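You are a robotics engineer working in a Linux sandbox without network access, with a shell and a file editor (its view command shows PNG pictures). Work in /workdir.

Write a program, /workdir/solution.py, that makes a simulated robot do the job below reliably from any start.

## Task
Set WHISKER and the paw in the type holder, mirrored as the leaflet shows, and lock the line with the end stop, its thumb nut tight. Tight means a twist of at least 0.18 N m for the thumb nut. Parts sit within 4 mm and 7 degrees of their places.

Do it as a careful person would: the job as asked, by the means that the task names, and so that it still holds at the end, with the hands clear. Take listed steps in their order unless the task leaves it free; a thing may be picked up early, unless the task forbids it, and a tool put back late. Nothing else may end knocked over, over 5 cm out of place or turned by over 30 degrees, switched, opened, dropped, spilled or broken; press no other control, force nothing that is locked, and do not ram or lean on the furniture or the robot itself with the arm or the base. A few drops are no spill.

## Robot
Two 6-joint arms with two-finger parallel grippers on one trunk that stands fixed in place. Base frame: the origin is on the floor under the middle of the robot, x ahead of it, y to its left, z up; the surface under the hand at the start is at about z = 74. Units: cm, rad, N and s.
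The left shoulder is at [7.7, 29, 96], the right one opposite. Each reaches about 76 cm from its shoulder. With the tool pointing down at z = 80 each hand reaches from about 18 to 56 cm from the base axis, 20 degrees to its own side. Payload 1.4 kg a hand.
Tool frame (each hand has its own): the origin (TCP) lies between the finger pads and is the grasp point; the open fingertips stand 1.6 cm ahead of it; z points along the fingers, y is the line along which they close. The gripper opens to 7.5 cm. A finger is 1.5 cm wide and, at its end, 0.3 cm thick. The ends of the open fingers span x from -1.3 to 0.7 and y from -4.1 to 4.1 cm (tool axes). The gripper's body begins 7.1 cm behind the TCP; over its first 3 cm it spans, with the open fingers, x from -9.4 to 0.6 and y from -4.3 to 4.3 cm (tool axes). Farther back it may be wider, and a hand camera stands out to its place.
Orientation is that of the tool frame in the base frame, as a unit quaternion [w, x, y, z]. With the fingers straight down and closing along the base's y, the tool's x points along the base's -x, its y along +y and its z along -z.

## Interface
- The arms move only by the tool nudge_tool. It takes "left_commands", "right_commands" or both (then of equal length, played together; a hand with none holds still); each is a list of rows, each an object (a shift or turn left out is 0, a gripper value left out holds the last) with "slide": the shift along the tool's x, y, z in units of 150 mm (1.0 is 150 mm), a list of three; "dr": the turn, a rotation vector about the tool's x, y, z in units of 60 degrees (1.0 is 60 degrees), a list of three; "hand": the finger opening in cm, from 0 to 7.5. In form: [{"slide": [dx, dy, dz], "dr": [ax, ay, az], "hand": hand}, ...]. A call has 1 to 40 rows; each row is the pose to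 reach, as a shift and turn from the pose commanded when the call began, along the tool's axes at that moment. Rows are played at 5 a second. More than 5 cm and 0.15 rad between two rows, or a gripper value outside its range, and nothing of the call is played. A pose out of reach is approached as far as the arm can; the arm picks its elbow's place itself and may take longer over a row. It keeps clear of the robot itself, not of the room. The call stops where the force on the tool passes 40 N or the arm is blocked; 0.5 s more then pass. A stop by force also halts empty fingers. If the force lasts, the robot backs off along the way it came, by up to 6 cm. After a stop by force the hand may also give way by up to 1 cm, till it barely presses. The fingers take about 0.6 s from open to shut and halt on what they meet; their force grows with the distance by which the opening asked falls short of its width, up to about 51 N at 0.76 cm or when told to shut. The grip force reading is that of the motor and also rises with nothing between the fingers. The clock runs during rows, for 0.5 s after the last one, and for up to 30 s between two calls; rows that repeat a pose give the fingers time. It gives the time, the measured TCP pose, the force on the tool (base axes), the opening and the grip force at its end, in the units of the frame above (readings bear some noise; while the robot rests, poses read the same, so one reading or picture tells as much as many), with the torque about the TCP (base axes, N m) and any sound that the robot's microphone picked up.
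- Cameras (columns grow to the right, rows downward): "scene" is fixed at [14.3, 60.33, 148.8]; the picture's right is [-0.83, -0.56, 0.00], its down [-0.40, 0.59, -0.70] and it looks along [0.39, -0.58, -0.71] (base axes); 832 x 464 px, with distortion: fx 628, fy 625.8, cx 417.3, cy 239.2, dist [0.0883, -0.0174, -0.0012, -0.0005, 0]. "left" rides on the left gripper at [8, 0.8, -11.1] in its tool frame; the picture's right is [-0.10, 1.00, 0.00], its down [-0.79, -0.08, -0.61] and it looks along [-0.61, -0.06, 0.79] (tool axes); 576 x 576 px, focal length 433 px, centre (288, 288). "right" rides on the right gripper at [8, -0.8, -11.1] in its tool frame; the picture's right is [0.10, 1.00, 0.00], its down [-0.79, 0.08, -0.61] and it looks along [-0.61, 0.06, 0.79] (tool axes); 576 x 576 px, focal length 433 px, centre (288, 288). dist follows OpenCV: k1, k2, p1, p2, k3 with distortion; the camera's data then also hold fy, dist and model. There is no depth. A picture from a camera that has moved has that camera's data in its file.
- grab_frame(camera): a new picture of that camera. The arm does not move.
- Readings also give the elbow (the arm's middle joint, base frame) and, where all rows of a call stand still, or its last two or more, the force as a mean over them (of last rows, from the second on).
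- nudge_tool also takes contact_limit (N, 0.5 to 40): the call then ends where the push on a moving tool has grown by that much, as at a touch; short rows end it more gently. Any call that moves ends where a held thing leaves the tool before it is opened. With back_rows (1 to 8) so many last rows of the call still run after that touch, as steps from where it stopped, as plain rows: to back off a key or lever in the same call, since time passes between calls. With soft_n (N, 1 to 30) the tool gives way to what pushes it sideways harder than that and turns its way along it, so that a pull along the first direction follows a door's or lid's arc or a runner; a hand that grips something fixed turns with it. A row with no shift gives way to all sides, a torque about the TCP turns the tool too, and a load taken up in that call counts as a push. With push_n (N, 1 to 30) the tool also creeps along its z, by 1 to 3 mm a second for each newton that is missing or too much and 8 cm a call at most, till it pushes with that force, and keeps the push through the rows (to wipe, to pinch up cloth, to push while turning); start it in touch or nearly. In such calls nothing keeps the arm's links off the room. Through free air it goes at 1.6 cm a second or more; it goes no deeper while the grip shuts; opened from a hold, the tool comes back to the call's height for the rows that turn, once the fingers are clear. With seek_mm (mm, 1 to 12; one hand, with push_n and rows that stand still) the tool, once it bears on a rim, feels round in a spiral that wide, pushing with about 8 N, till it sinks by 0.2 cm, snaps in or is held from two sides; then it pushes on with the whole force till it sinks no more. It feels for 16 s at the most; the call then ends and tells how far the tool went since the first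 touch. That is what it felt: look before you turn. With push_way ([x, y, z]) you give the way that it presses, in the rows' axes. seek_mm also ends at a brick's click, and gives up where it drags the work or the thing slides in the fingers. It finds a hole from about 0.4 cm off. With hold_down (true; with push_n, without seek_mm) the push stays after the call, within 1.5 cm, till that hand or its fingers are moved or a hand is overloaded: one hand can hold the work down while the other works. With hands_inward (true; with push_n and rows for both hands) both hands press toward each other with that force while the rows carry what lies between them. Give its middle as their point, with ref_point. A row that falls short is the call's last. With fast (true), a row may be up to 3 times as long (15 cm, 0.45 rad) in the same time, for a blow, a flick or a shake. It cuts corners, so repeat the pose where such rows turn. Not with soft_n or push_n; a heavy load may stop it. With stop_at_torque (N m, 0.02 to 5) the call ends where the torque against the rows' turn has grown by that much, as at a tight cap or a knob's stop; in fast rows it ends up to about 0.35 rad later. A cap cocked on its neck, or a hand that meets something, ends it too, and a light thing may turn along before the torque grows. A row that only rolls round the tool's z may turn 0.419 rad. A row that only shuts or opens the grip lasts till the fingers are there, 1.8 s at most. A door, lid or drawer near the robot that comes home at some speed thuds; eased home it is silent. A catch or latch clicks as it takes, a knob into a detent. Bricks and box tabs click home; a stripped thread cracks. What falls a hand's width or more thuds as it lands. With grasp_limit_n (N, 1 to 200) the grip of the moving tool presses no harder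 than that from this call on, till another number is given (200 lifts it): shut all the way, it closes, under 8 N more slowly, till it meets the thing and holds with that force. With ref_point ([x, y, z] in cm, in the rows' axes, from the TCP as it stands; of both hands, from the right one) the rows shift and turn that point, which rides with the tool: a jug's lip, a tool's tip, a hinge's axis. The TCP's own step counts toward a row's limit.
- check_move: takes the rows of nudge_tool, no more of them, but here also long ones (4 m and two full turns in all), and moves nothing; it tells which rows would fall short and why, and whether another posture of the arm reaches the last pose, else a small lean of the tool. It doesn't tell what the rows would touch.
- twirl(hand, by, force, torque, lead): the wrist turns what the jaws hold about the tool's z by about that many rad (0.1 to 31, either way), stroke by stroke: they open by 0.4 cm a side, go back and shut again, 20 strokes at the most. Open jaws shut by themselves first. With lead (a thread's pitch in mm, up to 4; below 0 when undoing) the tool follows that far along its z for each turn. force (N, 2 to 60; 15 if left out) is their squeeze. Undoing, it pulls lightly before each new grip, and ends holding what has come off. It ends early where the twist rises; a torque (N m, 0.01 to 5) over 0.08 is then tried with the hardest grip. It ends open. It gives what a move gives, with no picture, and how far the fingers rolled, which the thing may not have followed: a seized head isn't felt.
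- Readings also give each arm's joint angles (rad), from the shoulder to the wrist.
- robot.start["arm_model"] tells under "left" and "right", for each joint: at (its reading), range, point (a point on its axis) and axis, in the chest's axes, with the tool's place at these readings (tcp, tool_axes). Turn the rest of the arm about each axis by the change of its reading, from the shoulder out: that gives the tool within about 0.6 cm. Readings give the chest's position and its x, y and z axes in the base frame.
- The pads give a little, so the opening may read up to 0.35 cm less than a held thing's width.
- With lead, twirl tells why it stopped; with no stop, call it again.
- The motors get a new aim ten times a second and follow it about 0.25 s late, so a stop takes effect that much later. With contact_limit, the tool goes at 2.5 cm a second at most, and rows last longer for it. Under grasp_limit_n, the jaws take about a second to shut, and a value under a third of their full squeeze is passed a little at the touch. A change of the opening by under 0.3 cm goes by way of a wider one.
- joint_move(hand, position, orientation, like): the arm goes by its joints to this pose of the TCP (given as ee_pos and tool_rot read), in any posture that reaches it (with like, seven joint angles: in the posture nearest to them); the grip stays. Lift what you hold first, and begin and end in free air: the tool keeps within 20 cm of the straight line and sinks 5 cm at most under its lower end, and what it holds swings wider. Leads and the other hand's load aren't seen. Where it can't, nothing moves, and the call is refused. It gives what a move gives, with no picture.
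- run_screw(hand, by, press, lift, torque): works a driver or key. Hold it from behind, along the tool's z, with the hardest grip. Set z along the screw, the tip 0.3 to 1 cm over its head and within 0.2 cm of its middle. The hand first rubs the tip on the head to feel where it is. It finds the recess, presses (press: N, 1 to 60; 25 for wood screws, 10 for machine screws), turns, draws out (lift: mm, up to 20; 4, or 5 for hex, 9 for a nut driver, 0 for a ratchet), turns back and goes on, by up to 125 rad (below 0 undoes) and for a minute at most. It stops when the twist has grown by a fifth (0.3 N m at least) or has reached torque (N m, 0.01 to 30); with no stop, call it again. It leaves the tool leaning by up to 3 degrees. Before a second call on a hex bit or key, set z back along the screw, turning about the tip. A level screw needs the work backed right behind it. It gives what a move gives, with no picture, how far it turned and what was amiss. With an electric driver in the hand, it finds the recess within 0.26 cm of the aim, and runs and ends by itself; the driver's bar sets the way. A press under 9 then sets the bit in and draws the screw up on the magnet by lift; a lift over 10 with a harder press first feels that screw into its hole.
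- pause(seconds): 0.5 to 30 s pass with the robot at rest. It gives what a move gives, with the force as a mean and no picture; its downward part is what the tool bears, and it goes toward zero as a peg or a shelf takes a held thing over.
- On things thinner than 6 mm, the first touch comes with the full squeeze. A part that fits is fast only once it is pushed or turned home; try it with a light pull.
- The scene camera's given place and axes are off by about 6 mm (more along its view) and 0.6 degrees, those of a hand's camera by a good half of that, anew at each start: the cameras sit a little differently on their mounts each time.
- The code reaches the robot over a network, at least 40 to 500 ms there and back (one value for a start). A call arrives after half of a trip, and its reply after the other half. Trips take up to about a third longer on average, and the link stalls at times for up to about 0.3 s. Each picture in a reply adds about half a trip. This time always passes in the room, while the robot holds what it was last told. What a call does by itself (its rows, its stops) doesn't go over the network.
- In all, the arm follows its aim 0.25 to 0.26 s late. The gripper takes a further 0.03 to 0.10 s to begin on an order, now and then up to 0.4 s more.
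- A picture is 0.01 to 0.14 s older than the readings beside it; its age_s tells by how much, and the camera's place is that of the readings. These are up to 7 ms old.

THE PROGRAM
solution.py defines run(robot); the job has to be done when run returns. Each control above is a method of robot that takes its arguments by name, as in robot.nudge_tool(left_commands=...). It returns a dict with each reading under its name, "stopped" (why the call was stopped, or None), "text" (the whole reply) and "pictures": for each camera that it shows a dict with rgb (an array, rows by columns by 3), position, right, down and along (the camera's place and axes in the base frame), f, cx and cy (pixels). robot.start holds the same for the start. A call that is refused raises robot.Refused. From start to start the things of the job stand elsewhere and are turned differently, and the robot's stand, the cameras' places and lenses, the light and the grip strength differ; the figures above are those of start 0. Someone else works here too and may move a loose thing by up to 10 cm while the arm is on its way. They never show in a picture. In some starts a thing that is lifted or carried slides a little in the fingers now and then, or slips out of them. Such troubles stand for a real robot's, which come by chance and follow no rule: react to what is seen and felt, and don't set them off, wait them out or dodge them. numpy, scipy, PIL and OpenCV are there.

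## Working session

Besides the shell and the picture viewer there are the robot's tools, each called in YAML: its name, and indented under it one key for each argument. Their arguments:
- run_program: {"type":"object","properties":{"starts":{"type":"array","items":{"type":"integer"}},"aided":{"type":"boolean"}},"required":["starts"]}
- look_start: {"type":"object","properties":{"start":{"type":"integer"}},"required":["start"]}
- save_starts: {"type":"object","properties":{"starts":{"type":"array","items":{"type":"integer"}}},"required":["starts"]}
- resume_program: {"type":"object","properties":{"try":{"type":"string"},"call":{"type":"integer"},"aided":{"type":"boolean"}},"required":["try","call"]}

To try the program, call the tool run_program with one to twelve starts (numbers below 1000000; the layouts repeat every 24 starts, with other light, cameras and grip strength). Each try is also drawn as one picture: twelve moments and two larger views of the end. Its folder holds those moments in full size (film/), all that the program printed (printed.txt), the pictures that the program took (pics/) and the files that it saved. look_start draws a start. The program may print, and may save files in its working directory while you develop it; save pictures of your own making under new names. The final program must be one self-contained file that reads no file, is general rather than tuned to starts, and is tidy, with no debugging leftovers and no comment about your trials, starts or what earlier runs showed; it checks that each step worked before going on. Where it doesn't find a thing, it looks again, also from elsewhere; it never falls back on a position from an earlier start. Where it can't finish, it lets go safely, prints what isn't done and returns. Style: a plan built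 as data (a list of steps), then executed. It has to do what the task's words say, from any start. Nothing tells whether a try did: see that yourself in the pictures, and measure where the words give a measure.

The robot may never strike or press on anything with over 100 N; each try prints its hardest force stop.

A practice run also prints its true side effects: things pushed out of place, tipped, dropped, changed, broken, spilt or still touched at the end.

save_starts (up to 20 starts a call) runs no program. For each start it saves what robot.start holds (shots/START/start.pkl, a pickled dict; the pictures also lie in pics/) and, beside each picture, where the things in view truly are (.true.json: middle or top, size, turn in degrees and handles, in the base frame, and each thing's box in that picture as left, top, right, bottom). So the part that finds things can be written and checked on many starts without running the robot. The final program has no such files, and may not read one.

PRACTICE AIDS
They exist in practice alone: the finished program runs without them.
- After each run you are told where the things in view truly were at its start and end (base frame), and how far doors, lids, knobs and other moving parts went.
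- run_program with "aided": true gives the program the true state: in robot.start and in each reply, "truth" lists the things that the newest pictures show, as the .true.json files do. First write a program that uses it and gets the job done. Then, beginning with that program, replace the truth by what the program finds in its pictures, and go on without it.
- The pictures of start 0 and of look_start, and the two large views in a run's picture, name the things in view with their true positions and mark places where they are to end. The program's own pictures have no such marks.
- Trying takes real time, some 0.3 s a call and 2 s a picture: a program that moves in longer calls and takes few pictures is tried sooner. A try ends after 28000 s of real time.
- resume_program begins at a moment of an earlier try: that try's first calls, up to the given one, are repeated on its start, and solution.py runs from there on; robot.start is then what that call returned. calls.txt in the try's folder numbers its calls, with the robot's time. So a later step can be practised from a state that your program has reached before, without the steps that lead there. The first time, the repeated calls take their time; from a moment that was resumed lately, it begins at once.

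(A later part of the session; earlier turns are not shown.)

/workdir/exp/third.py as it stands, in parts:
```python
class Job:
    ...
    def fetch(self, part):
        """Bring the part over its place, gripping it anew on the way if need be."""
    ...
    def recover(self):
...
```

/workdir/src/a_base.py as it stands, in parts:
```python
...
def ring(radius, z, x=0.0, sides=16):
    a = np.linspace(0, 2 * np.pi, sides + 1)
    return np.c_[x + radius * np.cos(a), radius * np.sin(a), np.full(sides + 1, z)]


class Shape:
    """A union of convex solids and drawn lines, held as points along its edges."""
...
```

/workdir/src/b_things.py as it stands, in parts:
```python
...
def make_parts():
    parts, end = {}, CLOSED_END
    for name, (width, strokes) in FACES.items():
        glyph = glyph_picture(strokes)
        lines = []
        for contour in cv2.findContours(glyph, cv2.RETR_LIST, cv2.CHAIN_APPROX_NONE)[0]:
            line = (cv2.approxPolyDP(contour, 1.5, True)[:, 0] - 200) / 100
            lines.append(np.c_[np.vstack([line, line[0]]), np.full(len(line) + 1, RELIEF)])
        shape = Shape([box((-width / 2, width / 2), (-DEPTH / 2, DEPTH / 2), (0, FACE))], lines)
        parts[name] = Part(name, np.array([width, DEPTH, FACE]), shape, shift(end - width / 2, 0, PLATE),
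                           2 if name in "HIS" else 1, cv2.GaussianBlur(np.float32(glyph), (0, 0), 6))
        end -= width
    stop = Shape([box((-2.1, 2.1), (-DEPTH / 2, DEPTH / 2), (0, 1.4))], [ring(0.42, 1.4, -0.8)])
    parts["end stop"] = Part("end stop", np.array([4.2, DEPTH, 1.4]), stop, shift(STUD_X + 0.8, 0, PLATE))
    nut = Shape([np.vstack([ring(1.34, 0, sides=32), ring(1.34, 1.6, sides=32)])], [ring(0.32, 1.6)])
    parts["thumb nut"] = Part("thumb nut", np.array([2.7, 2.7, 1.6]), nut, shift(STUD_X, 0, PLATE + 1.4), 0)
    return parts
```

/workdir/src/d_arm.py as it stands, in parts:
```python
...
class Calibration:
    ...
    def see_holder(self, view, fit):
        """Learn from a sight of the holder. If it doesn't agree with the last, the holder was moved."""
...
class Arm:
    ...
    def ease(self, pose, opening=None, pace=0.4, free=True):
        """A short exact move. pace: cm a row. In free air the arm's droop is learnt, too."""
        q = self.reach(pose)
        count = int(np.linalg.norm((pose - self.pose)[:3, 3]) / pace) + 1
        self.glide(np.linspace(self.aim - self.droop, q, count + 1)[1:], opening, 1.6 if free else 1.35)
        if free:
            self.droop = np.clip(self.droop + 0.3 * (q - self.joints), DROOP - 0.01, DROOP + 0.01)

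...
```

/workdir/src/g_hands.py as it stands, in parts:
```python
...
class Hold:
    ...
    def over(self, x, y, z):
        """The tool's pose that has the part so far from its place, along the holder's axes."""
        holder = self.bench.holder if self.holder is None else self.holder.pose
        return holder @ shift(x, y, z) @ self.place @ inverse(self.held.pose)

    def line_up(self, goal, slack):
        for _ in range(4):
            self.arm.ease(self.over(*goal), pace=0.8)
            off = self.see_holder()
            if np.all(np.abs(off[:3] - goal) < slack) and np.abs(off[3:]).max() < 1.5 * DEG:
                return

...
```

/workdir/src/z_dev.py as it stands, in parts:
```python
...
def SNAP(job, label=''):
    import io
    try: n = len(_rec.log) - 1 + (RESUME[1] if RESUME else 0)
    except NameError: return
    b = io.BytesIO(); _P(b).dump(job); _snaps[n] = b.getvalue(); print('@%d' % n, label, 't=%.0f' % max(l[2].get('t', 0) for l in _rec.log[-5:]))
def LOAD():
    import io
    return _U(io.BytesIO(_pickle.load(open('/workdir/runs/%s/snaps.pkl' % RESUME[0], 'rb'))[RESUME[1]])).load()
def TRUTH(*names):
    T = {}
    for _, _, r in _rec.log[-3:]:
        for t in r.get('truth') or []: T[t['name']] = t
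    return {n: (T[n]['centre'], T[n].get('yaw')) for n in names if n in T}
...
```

```bash
cd /workdir && cat src/e_find.py src/f_bench.py
```

```text
# ---------------------------------------------------------------------------------- finding things

BENCH = (18.0, 86.0, -40.0, 60.0)


def grid(area, step):
    return np.arange(area[0], area[1], step), np.arange(area[2], area[3], step)


def around(radius):
    """Level shifts of up to this length along x and y."""
    return box(*[np.arange(-radius, radius + 0.01, 0.12)] * 2, (0,))


def find_mat(views):
    """The red mat's least and greatest x and y."""
    xs, ys = grid(BENCH, 0.25)
    votes = np.zeros((len(ys), len(xs)))
    for view in views:
        rgb, valid = view.plan(shift(z=TABLE), xs, ys)
        r, g, b = np.moveaxis(np.log(rgb + 5), 2, 0)
        red = (r - g > 0.17) & (g - b < 0.75 * (r - g) - 0.02)
        distance = np.hypot(np.hypot(xs[None] - view.pose[0, 3], ys[:, None] - view.pose[1, 3]), 20)
        votes += np.where(red, 1, -1) * valid / distance ** 4
    labels, count = ndimage.label(ndimage.binary_opening(votes > 0, iterations=4))
    if count == 0:
        return None
    mat = labels == np.bincount(labels[labels > 0]).argmax()
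    along, across = mat.sum(0), mat.sum(1)
    return np.r_[xs[along > 0.3 * along.max()][[0, -1]], ys[across > 0.3 * across.max()][[0, -1]]]


def guess_holder(view, area):
    """The pose, up to a half turn, of the grey patch that is most like the holder."""
    step = 0.4
    xs, ys = grid(np.add(area, [-12, 12, -12, 12]), step)
    rgb, valid = view.plan(shift(z=TABLE + 1.6), xs, ys)
    r, g, b = np.moveaxis(rgb, 2, 0)
    light = r + g + b + 30
    colour = np.maximum(r - b, 1.3 * np.abs(r - g)) / light
    grey = (np.clip(np.minimum((0.1 - colour) / 0.03, (light - 200) / 50), -1, 1) * valid).astype(np.float32)
    x, y = np.meshgrid(*[np.arange(-32, 33) * step] * 2)
    best = (-1, None)
    for yaw in np.arange(0, 180, 3) * DEG:
        out = np.maximum(np.abs(x * np.cos(yaw) + y * np.sin(yaw)) - 9.7,
                         np.abs(y * np.cos(yaw) - x * np.sin(yaw)) - 3.4)
        inside, rim = out < 0, (out > 0.3) & (out < 1.8)
        kernel = (inside / inside.sum() - rim / rim.sum()).astype(np.float32)
        _, score, _, (i, j) = cv2.minMaxLoc(cv2.filter2D(grey, -1, kernel)[30:-30, 30:-30])
        if score > best[0]:
            best = score, flat(xs[i + 30], ys[j + 30], yaw)
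    return best[1]


def fit_holder(view, guess, shape=HOLDER, others=()):
    """Fit the holder, or the shape that it has with the parts in it, from a rough guess. others: shapes
    that hide it, with their poses."""
    pose = view.fit(shape, guess, [0.6, 0.5, 0.6, 0.04, 0.04, 0.03], others, reach=24).pose
    pose = view.scan(shape, [pose], np.outer(np.arange(-2.5, 2.5, 0.03), pose[:3, 0]))
    return view.fit(shape, pose, [0.15, 0.15, 0.3, 0.02, 0.02, 0.01], others, reach=8)


def label_ink(view, pose):
    """How much print shows where the holder's label would be."""
    rgb, valid = view.plan(pose @ shift(z=PLATE), np.arange(-1, 6, 0.05), np.arange(-2.75, -2.3, 0.1))
    tone = np.log(rgb[..., 1] + 20)
    ripple = np.abs(tone - ndimage.gaussian_filter1d(tone, 8, axis=1))
    return float((ripple * ndimage.binary_erosion(valid, np.ones((1, 31)))).mean())


def is_brass(rgb):
    r, g, b = np.moveaxis(np.log(rgb + 5), -1, 0)
    return (g - b > 0.52) & (r - g > -0.05) & (r - g < 0.85)


def is_black(rgb):
    r, g, b = np.moveaxis(np.log(rgb + 5), -1, 0)
    return (g - b < 0.35) & (((np.abs(r - g) < 0.15) & (np.abs(g - b) < 0.14) & (g < np.log(125))) | (g < np.log(36)))


def patches(view, area, colour, height):
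    """The middles of the patches of this colour, for things of that height."""
    xs, ys = grid(area, 0.15)
    rgb, valid = view.plan(shift(z=TABLE + height / 2), xs, ys)
    mask = ndimage.binary_closing(colour(rgb) & valid, iterations=2).astype(np.float32)
    mass = cv2.GaussianBlur(mask, (0, 0), 6)
    peaks = (mass == ndimage.maximum_filter(mass, 13)) & (mass > 0.16) & (mass < 0.97)
    spots = [(xs[i], ys[j]) for j, i in zip(*np.nonzero(peaks))]
    return [spot for spot in spots if np.linalg.norm(view.pose[:3, 3] - [*spot, TABLE]) < 48]


def glyph_template(part, yaw=0.0):
    """The relief and the extent of the face on a grid of 29 x 29 points, 0.1 cm apart."""
    x, y = np.meshgrid(*[np.arange(-14, 15, dtype=np.float32) / 10] * 2)
    u, v = np.float32([x * np.cos(yaw) + y * np.sin(yaw), y * np.cos(yaw) - x * np.sin(yaw)])
    relief = cv2.remap(part.glyph, 200 + 100 * u, 200 + 100 * v, cv2.INTER_LINEAR)
    return relief.ravel(), ((np.abs(u) < part.size[0] / 2) & (np.abs(v) < DEPTH / 2)).ravel()


def correlate(pictures, reliefs, faces):
    """The correlation of each picture with each relief within its face."""
    count = faces.sum(1)
    reliefs = (reliefs - ((reliefs * faces).sum(1) / count)[:, None]) * faces
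    spread = np.maximum(pictures ** 2 @ faces.T - (pictures @ faces.T) ** 2 / count, 0) + 15 ** 2 * count
    return pictures @ reliefs.T / np.sqrt(spread * (reliefs ** 2).sum(1))


def read_glyph(view, spot, types):
    """The three types whose faces are most like what stands near this spot, each with a rough pose."""
    steps = np.arange(-26, 27) / 10
    rgb, _ = view.plan(shift(*spot, TABLE + RELIEF), steps, steps)
    windows = np.lib.stride_tricks.sliding_window_view(rgb[..., 1], (29, 29)).reshape(-1, 29 * 29)
    yaws, found = np.arange(36) * 10 * DEG, []
    for part in types:
        scores = correlate(windows, *map(np.float32, zip(*[glyph_template(part, yaw) for yaw in yaws])))
        j, i, k = np.unravel_index(scores.argmax(), (25, 25, 36))
        found.append((scores.max(), part, flat(spot[0] + (i - 12) / 10, spot[1] + (j - 12) / 10, yaws[k])))
    return [entry[1:] for entry in sorted(found, key=lambda entry: -entry[0])[:3] if entry[0] > 0.5]


def likeness(view, part, pose):
    """How well the top of the part shows there, from 0 to 1."""
    if part.glyph is not None:
        steps = np.arange(-14, 15) / 10
        rgb, valid = view.plan(pose @ shift(z=RELIEF), steps, steps)
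        relief, face = glyph_template(part)
        face = face & valid.ravel()
        if face.sum() < 40:
            return 0.0
        return float(correlate(rgb[..., 1].reshape(1, -1), relief[None], np.float32(face[None]))[0, 0])

    def colours(*circle):
        return view.sample(view.rgb, view.pixels(carry(pose, ring(*circle))))

    if part.alike == 0:
        top, hole = colours(0.8, part.size[2]), colours(0.1, part.size[2])
        dark = np.clip((0.9 - hole[:, 1].mean() / (top[:, 1].mean() + 1)) / 0.35, 0, 1)
        return float((top[:, 1] > 1.25 * top[:, 2] + 10).mean() * dark)
    return float(is_black(colours(0.65, part.size[2], 0.8)).mean() * (1 - is_black(colours(3.0, 0.7)).mean()))


def fit_part(view, part, guess, others=()):
    """Fit a part that rests on something from a rough guess. Its support includes its likeness."""
    spin = 1e-4 if part.alike == 0 else 0.06
    fit = view.fit(part.shape, guess, [0.2, 0.2, 0.25, 0.01, 0.01, spin], others, reach=7)
    if fit.support > 0:
        fit.support *= max(likeness(view, part, fit.pose), 0) ** 0.5
    return fit


def find_parts(view, area, parts):
    """Every sight of an upright part in this picture, as (part, fit)."""
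    stop, nut = parts["end stop"], parts["thumb nut"]
    types = [part for part in parts.values() if part.glyph is not None]
    guesses = [read_glyph(view, spot, types) + [(nut, view.scan(nut.shape, [flat(*spot, 0)], around(1.2)))]
               for spot in patches(view, area, is_brass, 2.0)]
    for spot in patches(view, area, is_black, 1.4):
        pose = view.scan(stop.shape, [flat(*spot, yaw) for yaw in np.arange(0, 360, 7.5) * DEG], around(1.3))
        guesses.append([(stop, pose), (stop, pose @ turn(z=np.pi))])
    sights = [max(((part, fit_part(view, part, pose)) for part, pose in rivals), key=lambda s: s[1].support)
              for rivals in guesses]
    return [(part, fit) for part, fit in sights if fit.support > 0.58 and fit.shown > 0.8]


# ---------------------------------------------------------------------------------- the bench

LEAFLET_GAP, LEAFLET_LEAN = 5.0, 25 * DEG
HOVER = 6.0


class Bench:
    """What is known of the work place, and the moves and looks that keep it up to date."""

    def __init__(self, robot):
        self.calibration = Calibration()
        self.arms = [Arm(robot, hand, self.calibration) for hand in HANDS]
        self.parts = make_parts()
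        self.fitted = {}
        self.mat = None
        self.active = None

    @property
    def holder(self):
        return self.calibration.holder

    @property
    def area(self):
        return self.mat + [-5, 5.5, -9, 9]

    @property
    def landmark(self):
        """The shape of the holder with the parts that are in it."""
        shape = HOLDER
        for part, place in self.fitted.items():
            shape = shape.joined(part.shape, place)
        return shape

    def loose(self, but=None):
        return [(part.shape, part.pose) for part in self.parts.values()
                if part.pose is not None and part is not but and part not in self.fitted]

    def before_leaflet(self, points):
        """How far these points stay in front of the leaflet that leans back behind the mat."""
        foot = (58.0 if self.mat is None else self.mat[1]) + LEAFLET_GAP
        return np.min(foot + (points[:, 2] - TABLE) * np.tan(LEAFLET_LEAN) - points[:, 0])

    def room(self, pose, opening, things):
        """The least distance of the hand in this pose from the things, the bench and the leaflet."""
        fingers = carry(pose, np.vstack(both_fingers(FINGER_POINTS, opening)))
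        body = carry(pose, BODY_POINTS)
        least = min(self.before_leaflet(fingers), self.before_leaflet(body) - 1, body[:, 2].min() - TABLE - 1)
        for points, margin in ((fingers, 0), (body, 0.8)):
            points = points[points[:, 2] < TABLE + STUD_TOP + 1.5]
            for shape, place in things if len(points) else ():
                if apart(place, pose) < 22:
                    least = min(least, shape.distance(carry(inverse(place), points)) - margin)
        return least

    def travel(self, arm, pose, opening=None):
        """Bring the hand to this pose over all that stands on the bench, with the other one out of the way."""
        if self.active is not arm:
            self.park(self.arms[1 - self.arms.index(arm)])
            self.active = arm
        self.fly(arm, pose, opening)

    def fly(self, arm, pose, opening=None):
        floor = min(pose[2, 3], TABLE + HOVER + 2.8)
        if arm.pose[2, 3] < floor - 1.5 and apart(arm.pose, pose) > 2:
            self.rise(arm, floor - arm.pose[2, 3])
        path = arm.line(arm.reach(pose))
        for i, q in enumerate(path[:-1]):
            tool = self.calibration.tool(arm.hand, q - arm.droop)
            points = carry(tool, np.vstack([BODY_POINTS, *both_fingers(FINGER_LINE, OPEN)]))
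            back, up = max(0, 1.5 - self.before_leaflet(points)), max(0, floor - tool[2, 3])
            safer = arm.solve(shift(-back, 0, up) @ tool, 0.02)
            path[i] = q if safer is None else safer + arm.droop
        if not arm.play(path, opening):
            raise Setback(f"the {arm.hand} arm was stopped on its way")

    def rise(self, arm, height):
        for back in (0, 1, 2, 4):
            pose = shift(-back, 0, height) @ arm.pose
            if arm.solve(pose, 0.02) is not None:
                return arm.move(pose)
        return False

    def park(self, arm):
        pose = shift(22, 40 * arm.side, 98) @ pointing(0.5 * arm.side, 0)
        if apart(arm.pose, pose) > 4:
            self.fly(arm, pose)

    def outlook(self, arm, point, distance, heading=None, tilts=(0, 15, 30, 42)):
        """A pose from which the arm's camera has this point well in view, or None."""
        if heading is None:
            heading = arm.bearing(point)
        for farther, tilt in itertools.product((0, 6, 12, 20), tilts):
            spot = carry(arm.eye, np.array([0, -0.34, 0.94]) * (distance + farther))
            pose = shift(*point) @ pointing(heading, tilt * DEG) @ shift(*-spot)
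            if pose[2, 3] > TABLE + HOVER + 2 and arm.solve(pose, 0.15) is not None and self.room(pose, OPEN, []) > 2:
                return pose
        return None

    def gaze(self, arm, *wishes):
        pose = self.outlook(arm, *wishes)
        if pose is None:
            return None
        self.travel(arm, pose, OPEN)
        return arm.look()

    def nearest_arm(self, point):
        return min(self.arms, key=lambda arm: np.hypot(*(point - arm.shoulder)[:2]))

    def spot_holder(self, view, others=()):
        """The holder's fit in this picture, wherever it lies, or None. The calibration learns from it."""
        fit = fit_holder(view, self.holder, self.landmark, others)
        if fit.support < 0.64:
            guess = guess_holder(view, self.area)
            if abs(wrap(yaw_of(guess) - yaw_of(self.holder))) > np.pi / 2:
                guess = guess @ turn(z=np.pi)
            rival = fit_holder(view, guess, self.landmark, others)
            if rival.support > fit.support + 0.08 and rival.shown > 0.35:
                fit = rival
        seen = inverse(view.pose) @ fit.pose
        if fit.support < 0.52 or fit.shown < 0.15 or not self.calibration.see_holder(view, fit):
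            return None
        view.arm.aim_view(view)
        fit.pose = view.pose @ seen
        return fit

    def get_to_know(self):
        """Look the bench over, find the mat and the holder, and calibrate both arms on the holder."""
        views = []
        for arm, y in zip(self.arms[::-1], (-6, 28)):
            own = [self.gaze(arm, (x, y, TABLE), 36, 0) for x in (32, 48, 63)]
            arm.find_fingers(own)
            views += own
        self.mat = find_mat(views)
        if self.mat is None:
            raise Setback("the mat wasn't found")
        sights = [(view, fit_holder(view, guess_holder(view, self.mat))) for view in views]
        view, fit = max(sights, key=lambda sight: sight[1].support * min(sight[1].shown, 0.7))
        if fit.support < 0.52:
            raise Setback("the holder wasn't found")
        self.calibration.loosen_holder(10, 1, fit.pose)
        sights = [(view, self.spot_holder(view))]
        for arm in self.arms:
            for heading, distance, *tilts in ((-60, 25), (0, 30), (0, 24, (33,)), (60, 25)):
                middle = carry(self.holder, HOLDER.middle)
                view = self.gaze(arm, middle, distance, arm.bearing(middle) + heading * DEG, *tilts)
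                if view is not None:
                    sights.append((view, self.spot_holder(view)))
                    views.append(view)
        vote = 0
        for view, fit in sights:
            if fit is not None:
                other = fit_holder(view, fit.pose @ turn(z=np.pi))
                vote += fit.support - other.support + 2 * (label_ink(view, fit.pose) - label_ink(view, other.pose))
        if vote < 0:
            self.calibration.state[-1] += np.pi
        for view in views:
            view.arm.aim_view(view)
        self.mat = find_mat(views)
        self.take_stock(views)
        print('vote',round(vote,2),'mat',self.mat,'missing',[n for n,p in self.parts.items() if p.pose is None]) #D

    def take_stock(self, views):
        """Note each missing part where these pictures show it best."""
        best = {part: -1 for part in self.parts.values() if part.pose is None and part not in self.fitted}
        for view in views:
            for part, fit in find_parts(view, self.area, self.parts):
                merit = fit.support - 0.01 * np.linalg.norm(fit.pose[:3, 3] - view.pose[:3, 3])
                if merit > best.get(part, 1):
                    best[part], part.pose = merit, levelled(fit.pose)

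    def search(self, part):
        """Look for a missing part: first about where it was lost, then all over, then from other sides."""
        area = self.area
        points = list(box(np.linspace(area[0] + 7, area[1] - 7, 3), np.linspace(area[2] + 9, area[3] - 9, 3), (TABLE,)))
        looks = [(point, 28, swing) for swing in (0, 0.9) for point in points]
        if part.lost is not None:
            looks.sort(key=lambda look: (look[2], np.linalg.norm(look[0] - part.lost)))
            looks = [(part.lost + [x, 0, 0], 33, 0) for x in (-4, 7)] + looks
        for point, distance, swing in looks:
            if part.pose is not None:
                return
            arm = self.nearest_arm(point)
            view = self.gaze(arm, point, distance, arm.bearing(point) + swing * arm.side)
            if view is not None:
                self.take_stock([view])
        if part.pose is None:
            raise Setback(f"the {part.name} wasn't found")
```

```bash
cd /workdir && cat src/g_hands.py src/z_dev.py exp/second.py exp/third.py exp/drag.py tools/build.py tools/rerun.py tools/show.py
```

```text
# ---------------------------------------------------------------------------------- choosing grasps

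LEAD = 1.0


@dataclass(eq=False)
class Grasp:
    """A way to hold a part: the tool's pose in the part's frame, the width held, whether the part can
    be set in the holder like that, and how awkward it is."""
    arm: Arm
    pose: np.ndarray
    width: float
    final: bool
    cost: float


def finger_span(pose, top):
    """How far along x a pad in this pose reaches at the least and the most below that height."""
    points = carry(pose, FINGER_POINTS[np.abs(FINGER_POINTS[:, 1]) < 1e-6])
    xs = points[points[:, 2] < top, 0]
    return xs.min(), xs.max()


def grasps(arms, part):
    """The grasps from above. On a type that is to be set, the pads stay behind its leading side."""
    tips = {"end stop": 0.75, "thumb nut": 0.5}.get(part.name, 1.15)
    for quarter, tilt in itertools.product(range(4 if part.alike else 1), (0, 15, 30, 42, -15)):
        across = quarter % 2 == 1
        length, width = part.size[1::-1] if across else part.size[:2]
        pose = pointing(0, tilt * DEG)
        pose = shift(z=tips - carry(pose, FINGER_LINE)[:, 2].min()) @ pose
        offset = -np.mean(finger_span(pose, tips + 0.65)) if part.alike or tilt else 0.0
        if part.glyph is not None and not across:
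            low, high = finger_span(pose, RELIEF)
            offset = min(offset, length / 2 - 0.12 - high) if quarter == 0 else max(offset, 0.12 - length / 2 - low)
        if abs(carry(pose, FINGER_LINE[2:4])[:, 0].mean() + offset) < length / 2 - 0.05:
            pose = turn(z=quarter * np.pi / 2) @ shift(offset) @ pose
            for arm in arms:
                yield Grasp(arm, pose, width, not across and (part.alike or tilt == 0), (tilt / 20) ** 2 + 0.3 * (tilt < 0))


def aliases(part, pose):
    """The poses that are the same as this one for a part of that symmetry."""
    count = part.alike or 12
    return [pose @ turn(z=2 * np.pi * k / count) for k in range(count)]


class Planner:
    """Finds out how a part gets into the holder: at once, or by way of a spot where it is gripped anew."""

    def __init__(self, bench):
        self.bench = bench

    def effort(self, grasp, pose, things, spare):
        """How awkward the grasp is on a part in this pose, with the fingers opened by spare; inf if it won't do."""
        tool = pose @ grasp.pose
        high = grasp.arm.solve(shift(z=TABLE + HOVER - pose[2, 3]) @ tool, 0.09)
        if high is None or grasp.arm.solve(tool, 0.09) is None:
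            return np.inf
        room = self.bench.room(tool, grasp.width + spare, things)
        if room < 0.15:
            return np.inf
        tight = np.maximum(0.35 - np.minimum(high - LOWEST, HIGHEST - high), 0).sum()
        return grasp.cost + 3 * tight + 0.15 * abs(high[5]) + 3 * max(0.8 - room, 0)

    def takes(self, part, ways, pose):
        """The grasps that work on the part when it stands loose in this pose, as (effort, grasp, alias)."""
        things = [*self.bench.loose(part), (self.bench.landmark, self.bench.holder)]
        options = [(self.effort(grasp, alias, things, 1.2), grasp, alias)
                   for grasp in ways for alias in aliases(part, pose)]
        return sorted((option for option in options if option[0] < np.inf), key=lambda option: option[0])

    def sets(self, part, ways, holder):
        """The grasps with which the part can be set in the holder, as (effort, grasp, place)."""
        places = [part.place] if part.alike else aliases(part, part.place)
        options = [(max(self.effort(grasp, holder @ shift(-back) @ place, self.bench.loose(part), 1.0)
                        for back in (-1.0, LEAD)), grasp, place) for grasp in ways if grasp.final for place in places]
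        return sorted((option for option in options if option[0] < np.inf), key=lambda option: option[0])

    def free_spots(self, part):
        """Poses in which the part could be put down on the mat, clear of all else, in random order."""
        bench, rng = self.bench, np.random.default_rng(0)
        for _ in range(1500):
            x, y = rng.uniform(bench.mat[::2] + 2.5, bench.mat[1::2] - 2.5)
            spot = flat(x, y, rng.uniform(-np.pi, np.pi))
            things = [*bench.loose(part), (HOLDER, bench.holder)]
            if all(shape.distance(carry(inverse(place), [(x, y, TABLE + 0.5)])) > 2 + part.size[0] / 2
                   for shape, place in things):
                yield spot

    def route(self, part):
        """The part's next move, as (grasp, pose to take it in, where to put it, whether that is its place)."""
        ways = list(grasps(self.bench.arms, part))
        takes, sets = self.takes(part, ways, part.pose), self.sets(part, ways, self.bench.holder)
        best, route = np.inf, None
        for (first, grasp, alias), (last, same, place) in itertools.product(takes, sets):
            if grasp is same and first + last < best:
                best, route = first + last, (grasp, alias, place, True)
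        if not takes or not sets:
            return None
        firsts = {grasp: (effort, alias) for effort, grasp, alias in takes[:6][::-1]}
        lasts = {grasp: effort for effort, grasp, _ in sets[::-1] if effort < sets[0][0] + 2}
        least = takes[0][0] + sets[0][0] + 4
        for count, spot in enumerate(self.free_spots(part)):
            if best < least + 0.5 + 0.04 * count:
                break
            onward = [effort + lasts[grasp] for effort, grasp, _ in self.takes(part, lasts, spot)]
            for effort, grasp, alias in self.takes(part, firsts, spot) if onward else ():
                total = firsts[grasp][0] + effort + min(onward) + 4 + 0.02 * apart(spot, part.pose)
                if total < best:
                    best, route = total, (grasp, firsts[grasp][1], alias, False)
        print('route',part.name,'%.1f'%best,'n',count,route and (route[0].arm.hand,'tilt %.0f'%(np.arccos(-route[0].pose[2,2])/DEG),'q %.0f'%(np.arctan2(route[0].pose[0,1],route[0].pose[1,1])/DEG),route[3] or route[2][:2,3])) #D
        return route


# ---------------------------------------------------------------------------------- handling

class Hold:
    """A part in a hand, from when it is picked up until it is let go."""

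    def __init__(self, bench, part, grasp):
        self.bench, self.part, self.grasp, self.arm = bench, part, grasp, grasp.arm
        self.held = self.holder = None

    def find(self, radius):
        """Take a picture and find the loose part near where it is thought to be."""
        part, view = self.part, self.arm.look()
        yaws = [0] if part.alike == 0 or radius < 1 else np.arange(-15, 16, 5) * DEG
        guess = view.scan(part.shape, [part.pose @ turn(z=yaw) for yaw in yaws], around(radius))
        flips = [0, np.pi] if part.alike == 1 else [0]
        fit = max((fit_part(view, part, guess @ turn(z=yaw)) for yaw in flips), key=lambda fit: fit.support)
        d=to_vector(inverse(part.pose)@fit.pose); print('  near',part.name,'%.2f %.2f'%(fit.support,fit.shown),d[:3],'%.1f'%(d[5]/DEG),'z %.2f'%fit.pose[2,3]) #D
        if fit.support < 0.6 or fit.shown < 0.4:
            part.lose(part.pose)
            self.bench.take_stock([view])
            raise Setback(f"the {part.name} isn't where it was")
        turned = abs(wrap(yaw_of(fit.pose) - yaw_of(part.pose)))
        part.pose = levelled(fit.pose, fit.pose[2, 3])
        if turned > 0.5:
            raise Setback(f"the {part.name} faces another way")

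    def pick(self):
        arm, part, grasp = self.arm, self.part, self.grasp
        self.bench.travel(arm, shift(z=HOVER) @ levelled(part.pose) @ grasp.pose, OPEN)
        self.find(2.0)
        arm.ease(shift(z=1.9) @ part.pose @ grasp.pose, grasp.width + 2.4, pace=1.0)
        self.find(0.5)
        for _ in range(3):
            arm.ease(part.pose @ grasp.pose, grasp.width + 1.2)
            miss = (arm.pose - part.pose @ grasp.pose)[:3, 3]
            print('  down',miss) #D
            if np.abs(miss).max() < 0.16:
                break
        arm.grip(0, 20)
        if abs(arm.opening - grasp.width + 0.1) > 0.35:
            raise Setback(f"the fingers missed the {part.name}")
        self.held = Fit(inverse(grasp.pose), cov=np.diag(self.play()) ** 2)
        arm.ease(shift(z=1.5) @ arm.pose, pace=0.6)
        self.bench.rise(arm, HOVER - 1.5)
        self.see_part(arm.look())
        print('  ',self.dbg) #D

    def play(self):
        """How far the part may lie off in the fingers: it can slide on the pads and turn about their normal."""
        across = np.abs(self.grasp.pose[:3, 1])
        return np.r_[0.25 - 0.2 * across, 0.008 + 0.04 * across] * [1, 1, 1, 1, 1, 1 if self.part.alike else 0.01]

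    def see_part(self, view, others=()):
        """Check how the part lies between the fingers."""
        tool = view.pose @ inverse(self.arm.eye)
        fit = view.fit(self.part.shape, tool @ self.held.pose, self.play(), others, reach=14)
        d=to_vector(inverse(tool@self.held.pose)@fit.pose); self.dbg='hold %.2f %.2f %s %.1f'%(fit.support,fit.shown,d[:3],np.linalg.norm(d[3:])/DEG) #D
        if fit.support < 0.5:
            print(self.dbg) #D
            raise Setback(f"the {self.part.name} isn't in the hand as it should be")
        fit.pose = inverse(tool) @ fit.pose
        self.held = self.held.follow(fit, self.part.shape, self.play() / 10)

    def see_holder(self, drift=0.03):
        """Take a picture of the part over the holder. Gives its shift and turn from its place."""
        bench, view = self.bench, self.arm.look()
        if self.holder is None:
            self.see_part(view)
            self.holder = bench.spot_holder(view, [(self.part.shape, self.arm.pose @ self.held.pose)])
            if self.holder is None:
                raise Setback("the holder isn't where it was")
            fit=self.holder; d=np.zeros(6) #D
        else:
            shape = bench.landmark
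            self.see_part(view, [(shape, self.holder.pose)])
            fit = view.fit(shape, self.holder.pose, [0.1 + drift, 0.1 + drift, 0.1, 0.01, 0.01, 0.01 + drift / 10],
                           [(self.part.shape, self.arm.pose @ self.held.pose)], reach=14)
            d=to_vector(inverse(self.holder.pose)@fit.pose) #D
            if fit.support < 0.45:
                raise Setback("the holder isn't where it was")
            self.holder = self.holder.follow(fit, HOLDER, [drift, drift, 0.03, 0.004, 0.004, drift / 7])
        off = to_vector(inverse(self.holder.pose @ self.place) @ self.arm.pose @ self.held.pose)
        off = np.r_[self.place[:3, :3] @ off[:3], self.place[:3, :3] @ off[3:]]
        print('  ',self.dbg,'| holder %.2f'%fit.support,d[:3],'sd %.2f'%np.sqrt(self.holder.cov[0,0]),'| at',off[:3],(off[3:]/DEG).round(1),TRUE(self.part,off)) #D
        return off

    def over(self, x, y, z):
        """The tool's pose that has the part so far from its place, along the holder's axes."""
        holder = self.bench.holder if self.holder is None else self.holder.pose
        return holder @ shift(x, y, z) @ self.place @ inverse(self.held.pose)

    def line_up(self, goal, slack):
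        for _ in range(4):
            self.arm.ease(self.over(*goal), pace=0.8)
            off = self.see_holder()
            if np.all(np.abs(off[:3] - goal) < slack) and np.abs(off[3:]).max() < 1.5 * DEG:
                return

    def approach(self, place):
        self.place = place
        self.bench.travel(self.arm, self.over(0, 0, HOVER - place[2, 3]))
        self.see_holder()

    def enter(self, x, rim, slack):
        """Line the part up over this rim and bring it past it. While it rests on the rim, steer it over."""
        height = rim - self.place[2, 3]
        for _ in range(3):
            self.line_up([x, 0, height + 0.7], slack)
            aim = np.array([x, 0.0])
            for _ in range(3):
                self.arm.ease(self.over(*aim, height - 0.7), pace=0.25, free=False)
                off = self.see_holder(0.08)
                if off[2] < height - 0.32:
                    return
                aim -= np.clip(1.3 * (off[:2] - [x, 0]), -0.35, 0.35)
        raise Setback(f"the {self.part.name} doesn't go in")

    def seat(self, x):
        """Lower the part in the channel till it or the fingertips rest, and shift it to x."""
        tips = carry(inverse(self.held.pose), FINGER_LINE)[:, 2].min()
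        height = max(0.0, RAIL_TOP - PLATE - tips)
        for depth in (0, 0.6, 1.2):
            self.arm.ease(self.over(x, 0, height - depth), pace=0.25, free=False)
            if self.see_holder(0.15)[2] < height + 0.35:
                return
        raise Setback(f"the {self.part.name} sticks in the channel")

    def let_go(self):
        arm = self.arm
        arm.ease(arm.pose, free=False)
        arm.grip(arm.opening + 1.0)
        self.held = None
        arm.ease(shift(z=1.8) @ arm.pose, pace=0.6)
        arm.move(shift(z=3.5) @ arm.pose, OPEN)

    def put(self, spot):
        """Put the part down on the mat."""
        arm, part = self.arm, self.part
        self.bench.travel(arm, shift(z=HOVER) @ spot @ inverse(self.held.pose))
        self.see_part(arm.look())
        goal = spot @ inverse(self.held.pose)
        arm.ease(shift(z=1.3) @ goal, pace=1.0)
        for depth in (0.6, 1.2, 1.8):
            arm.ease(shift(z=-depth) @ goal, pace=0.3, free=False)
            print('  put',depth,(arm.pose-goal)[:3,3]) #D
            if arm.pose[2, 3] > goal[2, 3] - depth + 0.3:
                break
        part.pose = arm.pose @ self.held.pose
        part.pose = levelled(part.pose, part.pose[2, 3])
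        self.let_go()
        self.find(1.0)

    def check_set(self):
        bench, part = self.bench, self.part
        bench.calibration.loosen_holder(0.2, 0.02)
        view = self.arm.look()
        fit = bench.spot_holder(view, [(part.shape, bench.holder @ part.place)])
        others = [(bench.landmark, fit.pose)]
        own = max((view.fit(part.shape, fit.pose @ shift(x) @ part.place, [0.15, 0.05, 0.05, 0.005, 0.005, 0.02], others, reach=5) for x in (0, -0.3, -0.6)), key=lambda f: f.support)
        e=to_vector(inverse(fit.pose@part.place)@own.pose); print('  SET',part.name,'%.2f %.2f %.2f'%(own.support,likeness(view,part,own.pose),fit.support),e[:3],e[3:]/DEG,TRUE(part,e)) #D
        bench.fitted[part] = shift(min(e[0],0)) @ part.place


import pickle as _pickle, traceback as _tb
class _Rec:
    def __init__(s, robot):
        s._r = robot; s.start = robot.start; s.Refused = robot.Refused; s.log = [('start', {}, s._slim(robot.start))]
    @staticmethod
    def _slim(r):
        r = dict(r)
        if 'pictures' in r: r['pictures'] = {c: {k: v for k, v in p.items() if k != 'rgb'} for c, p in r['pictures'].items()}
        return r
    def __getattr__(s, name):
        def f(**kw):
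            try: r = getattr(s._r, name)(**kw)
            except s.Refused as e:
                s.log.append((name, kw, {'refused': str(e)})); raise
            s.log.append((name, kw, s._slim(r)))
            if r.get('stopped') or 'out of reach' in r.get('text', ''):
                print('   !!', len(s.log) - 1, r.get('stopped'), [x for x in r['text'].split('\n') if not x.startswith(('left_', 'right_', 'chest', 't:'))])
            return r
        return f
def TRUE(part, off):
    try: log = _rec.log
    except NameError: return ''
    T = {}
    for _, _, r in log[-3:]:
        for t in r.get('truth') or []: T[t['name']] = t
    n = part.name if part.glyph is None else f'brass {part.name.lower()} type'
    if n not in T or 'type holder' not in T: return ''
    h, t = T['type holder'], T[n]
    p = carry(inverse(flat(*h['centre'][:2], h['yaw'] * DEG) @ part.place), t['centre']) - [0, 0, (RELIEF if part.glyph is not None else part.size[2]) / 2]
    return f'| err {off[:3] - p}'
class _P(_pickle.Pickler):
    def persistent_id(s, o):
        if o is _rec: return 'robot'
        if o is HOLDER: return 'HOLDER'
        if isinstance(o, type) and globals().get(o.__name__) is o: return o.__name__
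        if isinstance(o, dict) and 'rgb' in o: return 'none'
class _U(_pickle.Unpickler):
    def persistent_load(s, k): return _rec if k == 'robot' else None if k == 'none' else globals()[k]
_snaps = {}
def SNAP(job, label=''):
    import io
    try: n = len(_rec.log) - 1 + (RESUME[1] if RESUME else 0)
    except NameError: return
    b = io.BytesIO(); _P(b).dump(job); _snaps[n] = b.getvalue(); print('@%d' % n, label, 't=%.0f' % max(l[2].get('t', 0) for l in _rec.log[-5:]))
def LOAD():
    import io
    return _U(io.BytesIO(_pickle.load(open('/workdir/runs/%s/snaps.pkl' % RESUME[0], 'rb'))[RESUME[1]])).load()
def TRUTH(*names):
    T = {}
    for _, _, r in _rec.log[-3:]:
        for t in r.get('truth') or []: T[t['name']] = t
    return {n: (T[n]['centre'], T[n].get('yaw')) for n in names if n in T}
RESUME = globals().get('RESUME')
_run = run
def run(robot):
    global _rec
    _rec = _Rec(robot)
    np.set_printoptions(precision=2, suppress=True, linewidth=200)
    try: _run(_rec)
    except Exception: print(_tb.format_exc()[-1500:])
    finally: _pickle.dump(_rec.log, open('log.pkl', 'wb')); _pickle.dump(_snaps, open('snaps.pkl', 'wb'))

class Job:
    def __init__(self, robot):
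        self.bench = Bench(robot)
        self.planner = Planner(self.bench)
        self.hold = None

    def fetch(self, part):
        """Bring the part over its place, gripping it anew on the way if need be."""
        for _ in range(4):
            for other in self.bench.parts.values():
                if other not in self.bench.fitted:
                    self.bench.search(other)
            route = self.planner.route(part)
            if route is None:
                raise Setback(f"no arm can bring the {part.name} to its place")
            grasp, part.pose, goal, final = route
            self.hold = Hold(self.bench, part, grasp)
            self.hold.pick()
            if final:
                return self.hold.approach(goal)
            self.hold.put(goal)
        raise Setback(f"the {part.name} couldn't be gripped the right way")

    def recover(self):
        hold, self.hold = self.hold, None
        if hold is None: return
        arm = hold.arm
        self.bench.rise(arm, max(TABLE + HOVER + 2 - arm.pose[2, 3], 0))
        if hold.held is not None:
            print('HELD', arm.opening)
            raise RuntimeError('held')

    def set(self,name):
        bench=self.bench; part=bench.parts[name]
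        self.fetch(part); hold=self.hold
        if part.glyph is not None:
            gap=min([0]+[(place-p.place)[0,3] for p,place in list(bench.fitted.items())[-1:]])
            hold.line_up([gap-LEAD,0,3.0],0.35); hold.enter(gap-LEAD,RAIL_TOP,[0.25,0.12,0.3]); hold.seat(0.5+0.1*len(bench.fitted))
        elif part.alike:
            hold.line_up([0,0,4.5],0.35); hold.enter(0,STUD_TOP,[0.1,0.1,0.3]); hold.seat(0)
        else:
            hold.line_up([0,0,3.2],0.2); hold.line_up([0,0,2.0],[0.07,0.07,0.25]); SNAP(self,'nut over stud')
            return
        hold.let_go(); hold.check_set()

def run(robot):
    job=Job(robot); job.bench.get_to_know()
    for name in job.bench.parts:
        SNAP(job,name)
        for _ in range(4):
            try:
                job.set(name); break
            except Setback as e:
                print('SETBACK',e); job.recover()

class Job:
    def __init__(self, robot):
        self.bench = Bench(robot)
        self.planner = Planner(self.bench)
        self.hold = None

    def fetch(self, part):
        """Bring the part over its place, gripping it anew on the way if need be."""
        for _ in range(4):
            for other in self.bench.parts.values():
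                if other not in self.bench.fitted:
                    self.bench.search(other)
            route = self.planner.route(part)
            if route is None:
                raise Setback(f"no arm can bring the {part.name} to its place")
            grasp, part.pose, goal, final = route
            self.hold = Hold(self.bench, part, grasp)
            self.hold.pick()
            if final:
                return self.hold.approach(goal)
            self.hold.put(goal)
        raise Setback(f"the {part.name} couldn't be gripped the right way")

    def recover(self):
        hold, self.hold = self.hold, None
        if hold is None: return
        arm = hold.arm
        self.bench.rise(arm, max(TABLE + HOVER + 2 - arm.pose[2, 3], 0))
        if hold.held is not None:
            print('HELD', arm.opening)
            raise RuntimeError('held')

    def set(self,name):
        bench=self.bench; part=bench.parts[name]
        self.fetch(part); hold=self.hold
        if part.glyph is not None:
            gap=min([0]+[(place-p.place)[0,3] for p,place in list(bench.fitted.items())[-1:]])
            hold.line_up([gap-LEAD,0,3.0],0.35); hold.enter(gap-LEAD,RAIL_TOP,[0.25,0.12,0.3]); hold.seat(0.5+0.1*len(bench.fitted))
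        elif part.alike:
            hold.line_up([0,0,4.5],0.35); hold.enter(0,STUD_TOP,[0.1,0.1,0.3]); hold.seat(0)
        else:
            hold.line_up([0,0,3.2],0.2); hold.line_up([0,0,2.0],[0.07,0.07,0.25]); SNAP(self,'nut over stud')
            return
        hold.let_go(); hold.check_set()

def run(robot):
    job=Job(robot); job.bench.get_to_know()
    for name in ("end stop","thumb nut"):
        SNAP(job,name)
        for _ in range(4):
            try:
                job.set(name); break
            except Setback as e:
                print('SETBACK',e); job.recover()

def stud_pose(arm,xy,tilt):
    pose=pointing(0,tilt); pose=shift(z=2.7-carry(pose,FINGER_LINE)[:,2].min())@pose
    pose=shift(-np.mean(finger_span(pose,3.6)))@pose
    return flat(*xy,arm.bearing(np.r_[xy,0]))@pose
def run(robot):
    bench=Bench(robot); bench.get_to_know(); arm=bench.arms[0]; tilt=30*DEG
    s=carry(bench.holder,[STUD_X,0,0])[:2]
    bench.travel(arm,shift(z=4)@stud_pose(arm,s,tilt),OPEN); f=bench.spot_holder(arm.look()); print(f.support,f.shown)
    s=carry(f.pose,[STUD_X,0,0]); dz=s[2]-TABLE; s=s[:2]; print(s,dz,TRUTH('type holder'))
    arm.ease(shift(z=dz)@stud_pose(arm,s,tilt),3.0,pace=0.8); arm.look(); arm.grip(0,8); print(arm.opening); arm.look(); print(TRUTH('type holder'))
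    for goal in ([44,9.5],[40,10.5],[36,11],[32,11],[31,8],[34,8]):
        n=int(np.linalg.norm(goal-s)/0.7)+1
        arm.glide([arm.reach(shift(z=dz)@stud_pose(arm,p,tilt)) for p in np.linspace(s,goal,n+1)[1:]]); s=np.array(goal,float); arm.look()
        (c,y),=TRUTH('type holder').values(); print(goal,'true stud',carry(flat(*c[:2],y*DEG),[STUD_X,0,0]),c,y,'miss',(arm.pose-shift(z=dz)@stud_pose(arm,s,tilt))[:3,3],arm.opening)
    arm.grip(3.0); bench.rise(arm,6); arm.look(); print(TRUTH('type holder'))
import sys,glob
# usage: build.py final | build.py dev [extra files]
mode=sys.argv[1]; files=sorted(f for f in glob.glob('/workdir/src/[a-y]_*.py'))
if mode!='final': files+=sys.argv[2:]+['/workdir/src/z_dev.py']
s=''.join(l for f in files for l in open(f) if mode!='final' or not l.rstrip().endswith('#D')); compile(s,'solution','exec'); open('/workdir/solution.py','w').write(s); print(len(s.split('\n')),'lines')
# replays a run with its own solution.py; records every fit -> /tmp/fits_<run>.pkl
import sys; sys.path.insert(0,'/workdir/tools')
from replay import *
import types,io,contextlib
R=Replay(sys.argv[1]); m=types.ModuleType('sol'); sys.modules['sol']=m; g=m.__dict__
os.chdir('/tmp'); exec(compile(open(R.dir+'/solution.py').read(),'solution.py','exec'),g)
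names={}; mp=g['make_parts']
def make():
    P=mp(); names.update({id(p.shape):n for n,p in P.items()}); return P
g['make_parts']=make; names[id(g['HOLDER'])]='holder'
rec=[]; fit0=g['View'].fit; look0=g['Arm'].look
def look(s):
    v=look0(s); v.call=R.i; return v
def fit(s,shape,pose,*a,**k):
    f=fit0(s,shape,pose,*a,**k); C=np.linalg.inv(s.pose)
    rec.append(dict(call=getattr(s,'call',None),name=names.get(id(shape),'holder' if len(shape.planes)>4 else '?'),cam=s.pose.copy(),guess=C@pose,seen=C@f.pose,support=f.support,shown=f.shown,cov=f.cov,eye=s.arm.eye,opening=s.arm.opening,hand=s.arm.hand)); return f
g['View'].fit=fit; g['Arm'].look=look
with contextlib.redirect_stdout(io.StringIO()) as out:
    try: g['run'](R)
    except Diverged as e: print('diverged',e)
print(out.getvalue()[-300:],R.i,len(R.log))
pickle.dump(rec,open('/tmp/fits_'+os.path.basename(R.dir)+'.pkl','wb'))
# show.py run call[,call..] [crop x0,y0,x1,y1] [k]
import sys; sys.path.insert(0,'/workdir/tools')
from replay import *
from mont import mont
g=load_all(); P=g['make_parts'](); S={n:p.shape for n,p in P.items()}; S['holder']=g['HOLDER']
R=Replay(sys.argv[1]); f='/tmp/fits_'+os.path.basename(R.dir)+'.pkl'; rec=pickle.load(open(f,'rb')) if os.path.exists(f) else []
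x0,y0,x1,y1=map(int,sys.argv[3].split(',')) if len(sys.argv)>3 else (0,0,576,576); k=int(sys.argv[4]) if len(sys.argv)>4 else 1
ims=[]
for c in map(int,sys.argv[2].split(',')):
    while c not in R.files: c+=1
    pic=list(R.reply(c)['pictures'].values())[0]; v=g['View'](pic,np.eye(4))
    last={r['name']:r for r in rec if r['call']==c and r['name'] in S}
    im=draw(v,[(S[n],r['seen'],(0,255,0) if n=='holder' else (255,0,255)) for n,r in last.items()],k)[y0*k:y1*k,x0*k:x1*k].copy()
    cv2.putText(im,str(c)+' '+' '.join('%s %.2f'%(n,r['support']) for n,r in last.items()),(3,14),0,0.45,(0,255,255),1); ims.append(im)
mont(ims,min(len(ims),max(1,2000//ims[0].shape[1])),'/workdir/view/a.png')
```

```bash
cd /workdir && python3 - <<'E'
import re
s=open('src/b_things.py').read()
s=s.replace('''nut = Shape([np.vstack([ring(1.34, 0, sides=32), ring(1.34, 1.6, sides=32)])], [ring(0.32, 1.6)])''','''nut = Shape([np.vstack([ring(1.29, 0.4, sides=32), ring(1.29, 1.6, sides=32)])], [ring(0.32, 1.6)])''')
s=s.replace('np.array([2.7, 2.7, 1.6])','np.array([2.6, 2.6, 1.6])')
open('src/b_things.py','w').write(s)
E
cat > exp/nut1.py <<'E'
RESUME=('019_start21',88)
exec(open('/workdir/exp/third.py').read().split('def run')[0])
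def run(robot):
    job=LOAD(); bench=job.bench; part=bench.parts['thumb nut']; new=make_parts()['thumb nut']; part.shape,part.size=new.shape,new.size
    for _ in range(4):
        try:
            job.fetch(part); break
        except Setback as e:
            print('SETBACK',e); job.recover()
    hold=job.hold
    hold.line_up([0,0,3.2],0.2); hold.line_up([0,0,2.0],[0.07,0.07,0.25]); SNAP(job,'over')
    for z in (1.4,1.0,0.6):
        hold.arm.ease(hold.over(0,0,z),pace=0.15,free=False); hold.see_holder(0.08); print(z,TRUTH('thumb nut','type holder')); SNAP(job,'z%.1f'%z)
E
python3 - <<'E'
s=open('/workdir/exp/nut1.py').read()
s=s.replace("exec(open('/workdir/exp/third.py').read().split('def run')[0])",open('/workdir/exp/third.py').read().split('def run')[0])
open('/workdir/exp/nut1.py','w').write(s)
E
python3 tools/build.py dev exp/nut1.py; ls runs; sed -n 80,120p runs/019_start21/calls.txt | cut -c1-150
```

```text
1426 lines
003_start21
004_start21
005_start21
006_start10
006_start19
006_start3
007_start21
008_start24
008_start25
008_start26
008_start27
008_start28
008_start29
008_start30
008_start31
008_start32
008_start33
008_start34
008_start35
009_start27
010_start27
010_start28
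010_start29
011_start21
012_start21
013_start21
014_start21
015_start3
016_start3
017_start3
018_start3
019_start21
80 161.3 s nudge_tool
81 161.4 s grab_frame
82 164.7 s nudge_tool
83 164.8 s grab_frame
84 167.3 s nudge_tool
85 168.3 s nudge_tool
86 171.1 s nudge_tool
87 172.1 s nudge_tool
88 172.2 s grab_frame
89 177.0 s nudge_tool
90 180.4 s nudge_tool
91 180.5 s grab_frame
92 183.9 s nudge_tool
93 184.0 s grab_frame
94 185.3 s nudge_tool
95 186.8 s nudge_tool
96 186.9 s grab_frame
97 190.3 s nudge_tool
98 190.4 s grab_frame
99 193.9 s nudge_tool
100 195.7 s nudge_tool
101 198.5 s nudge_tool
102 199.5 s nudge_tool
103 199.6 s grab_frame
104 200.5 s nudge_tool
105 203.0 s nudge_tool
106 203.1 s grab_frame
107 205.7 s nudge_tool
108 205.8 s grab_frame
109 208.4 s nudge_tool
110 208.5 s grab_frame
111 211.0 s nudge_tool
112 211.1 s grab_frame
113 213.8 s nudge_tool
114 213.9 s grab_frame
```

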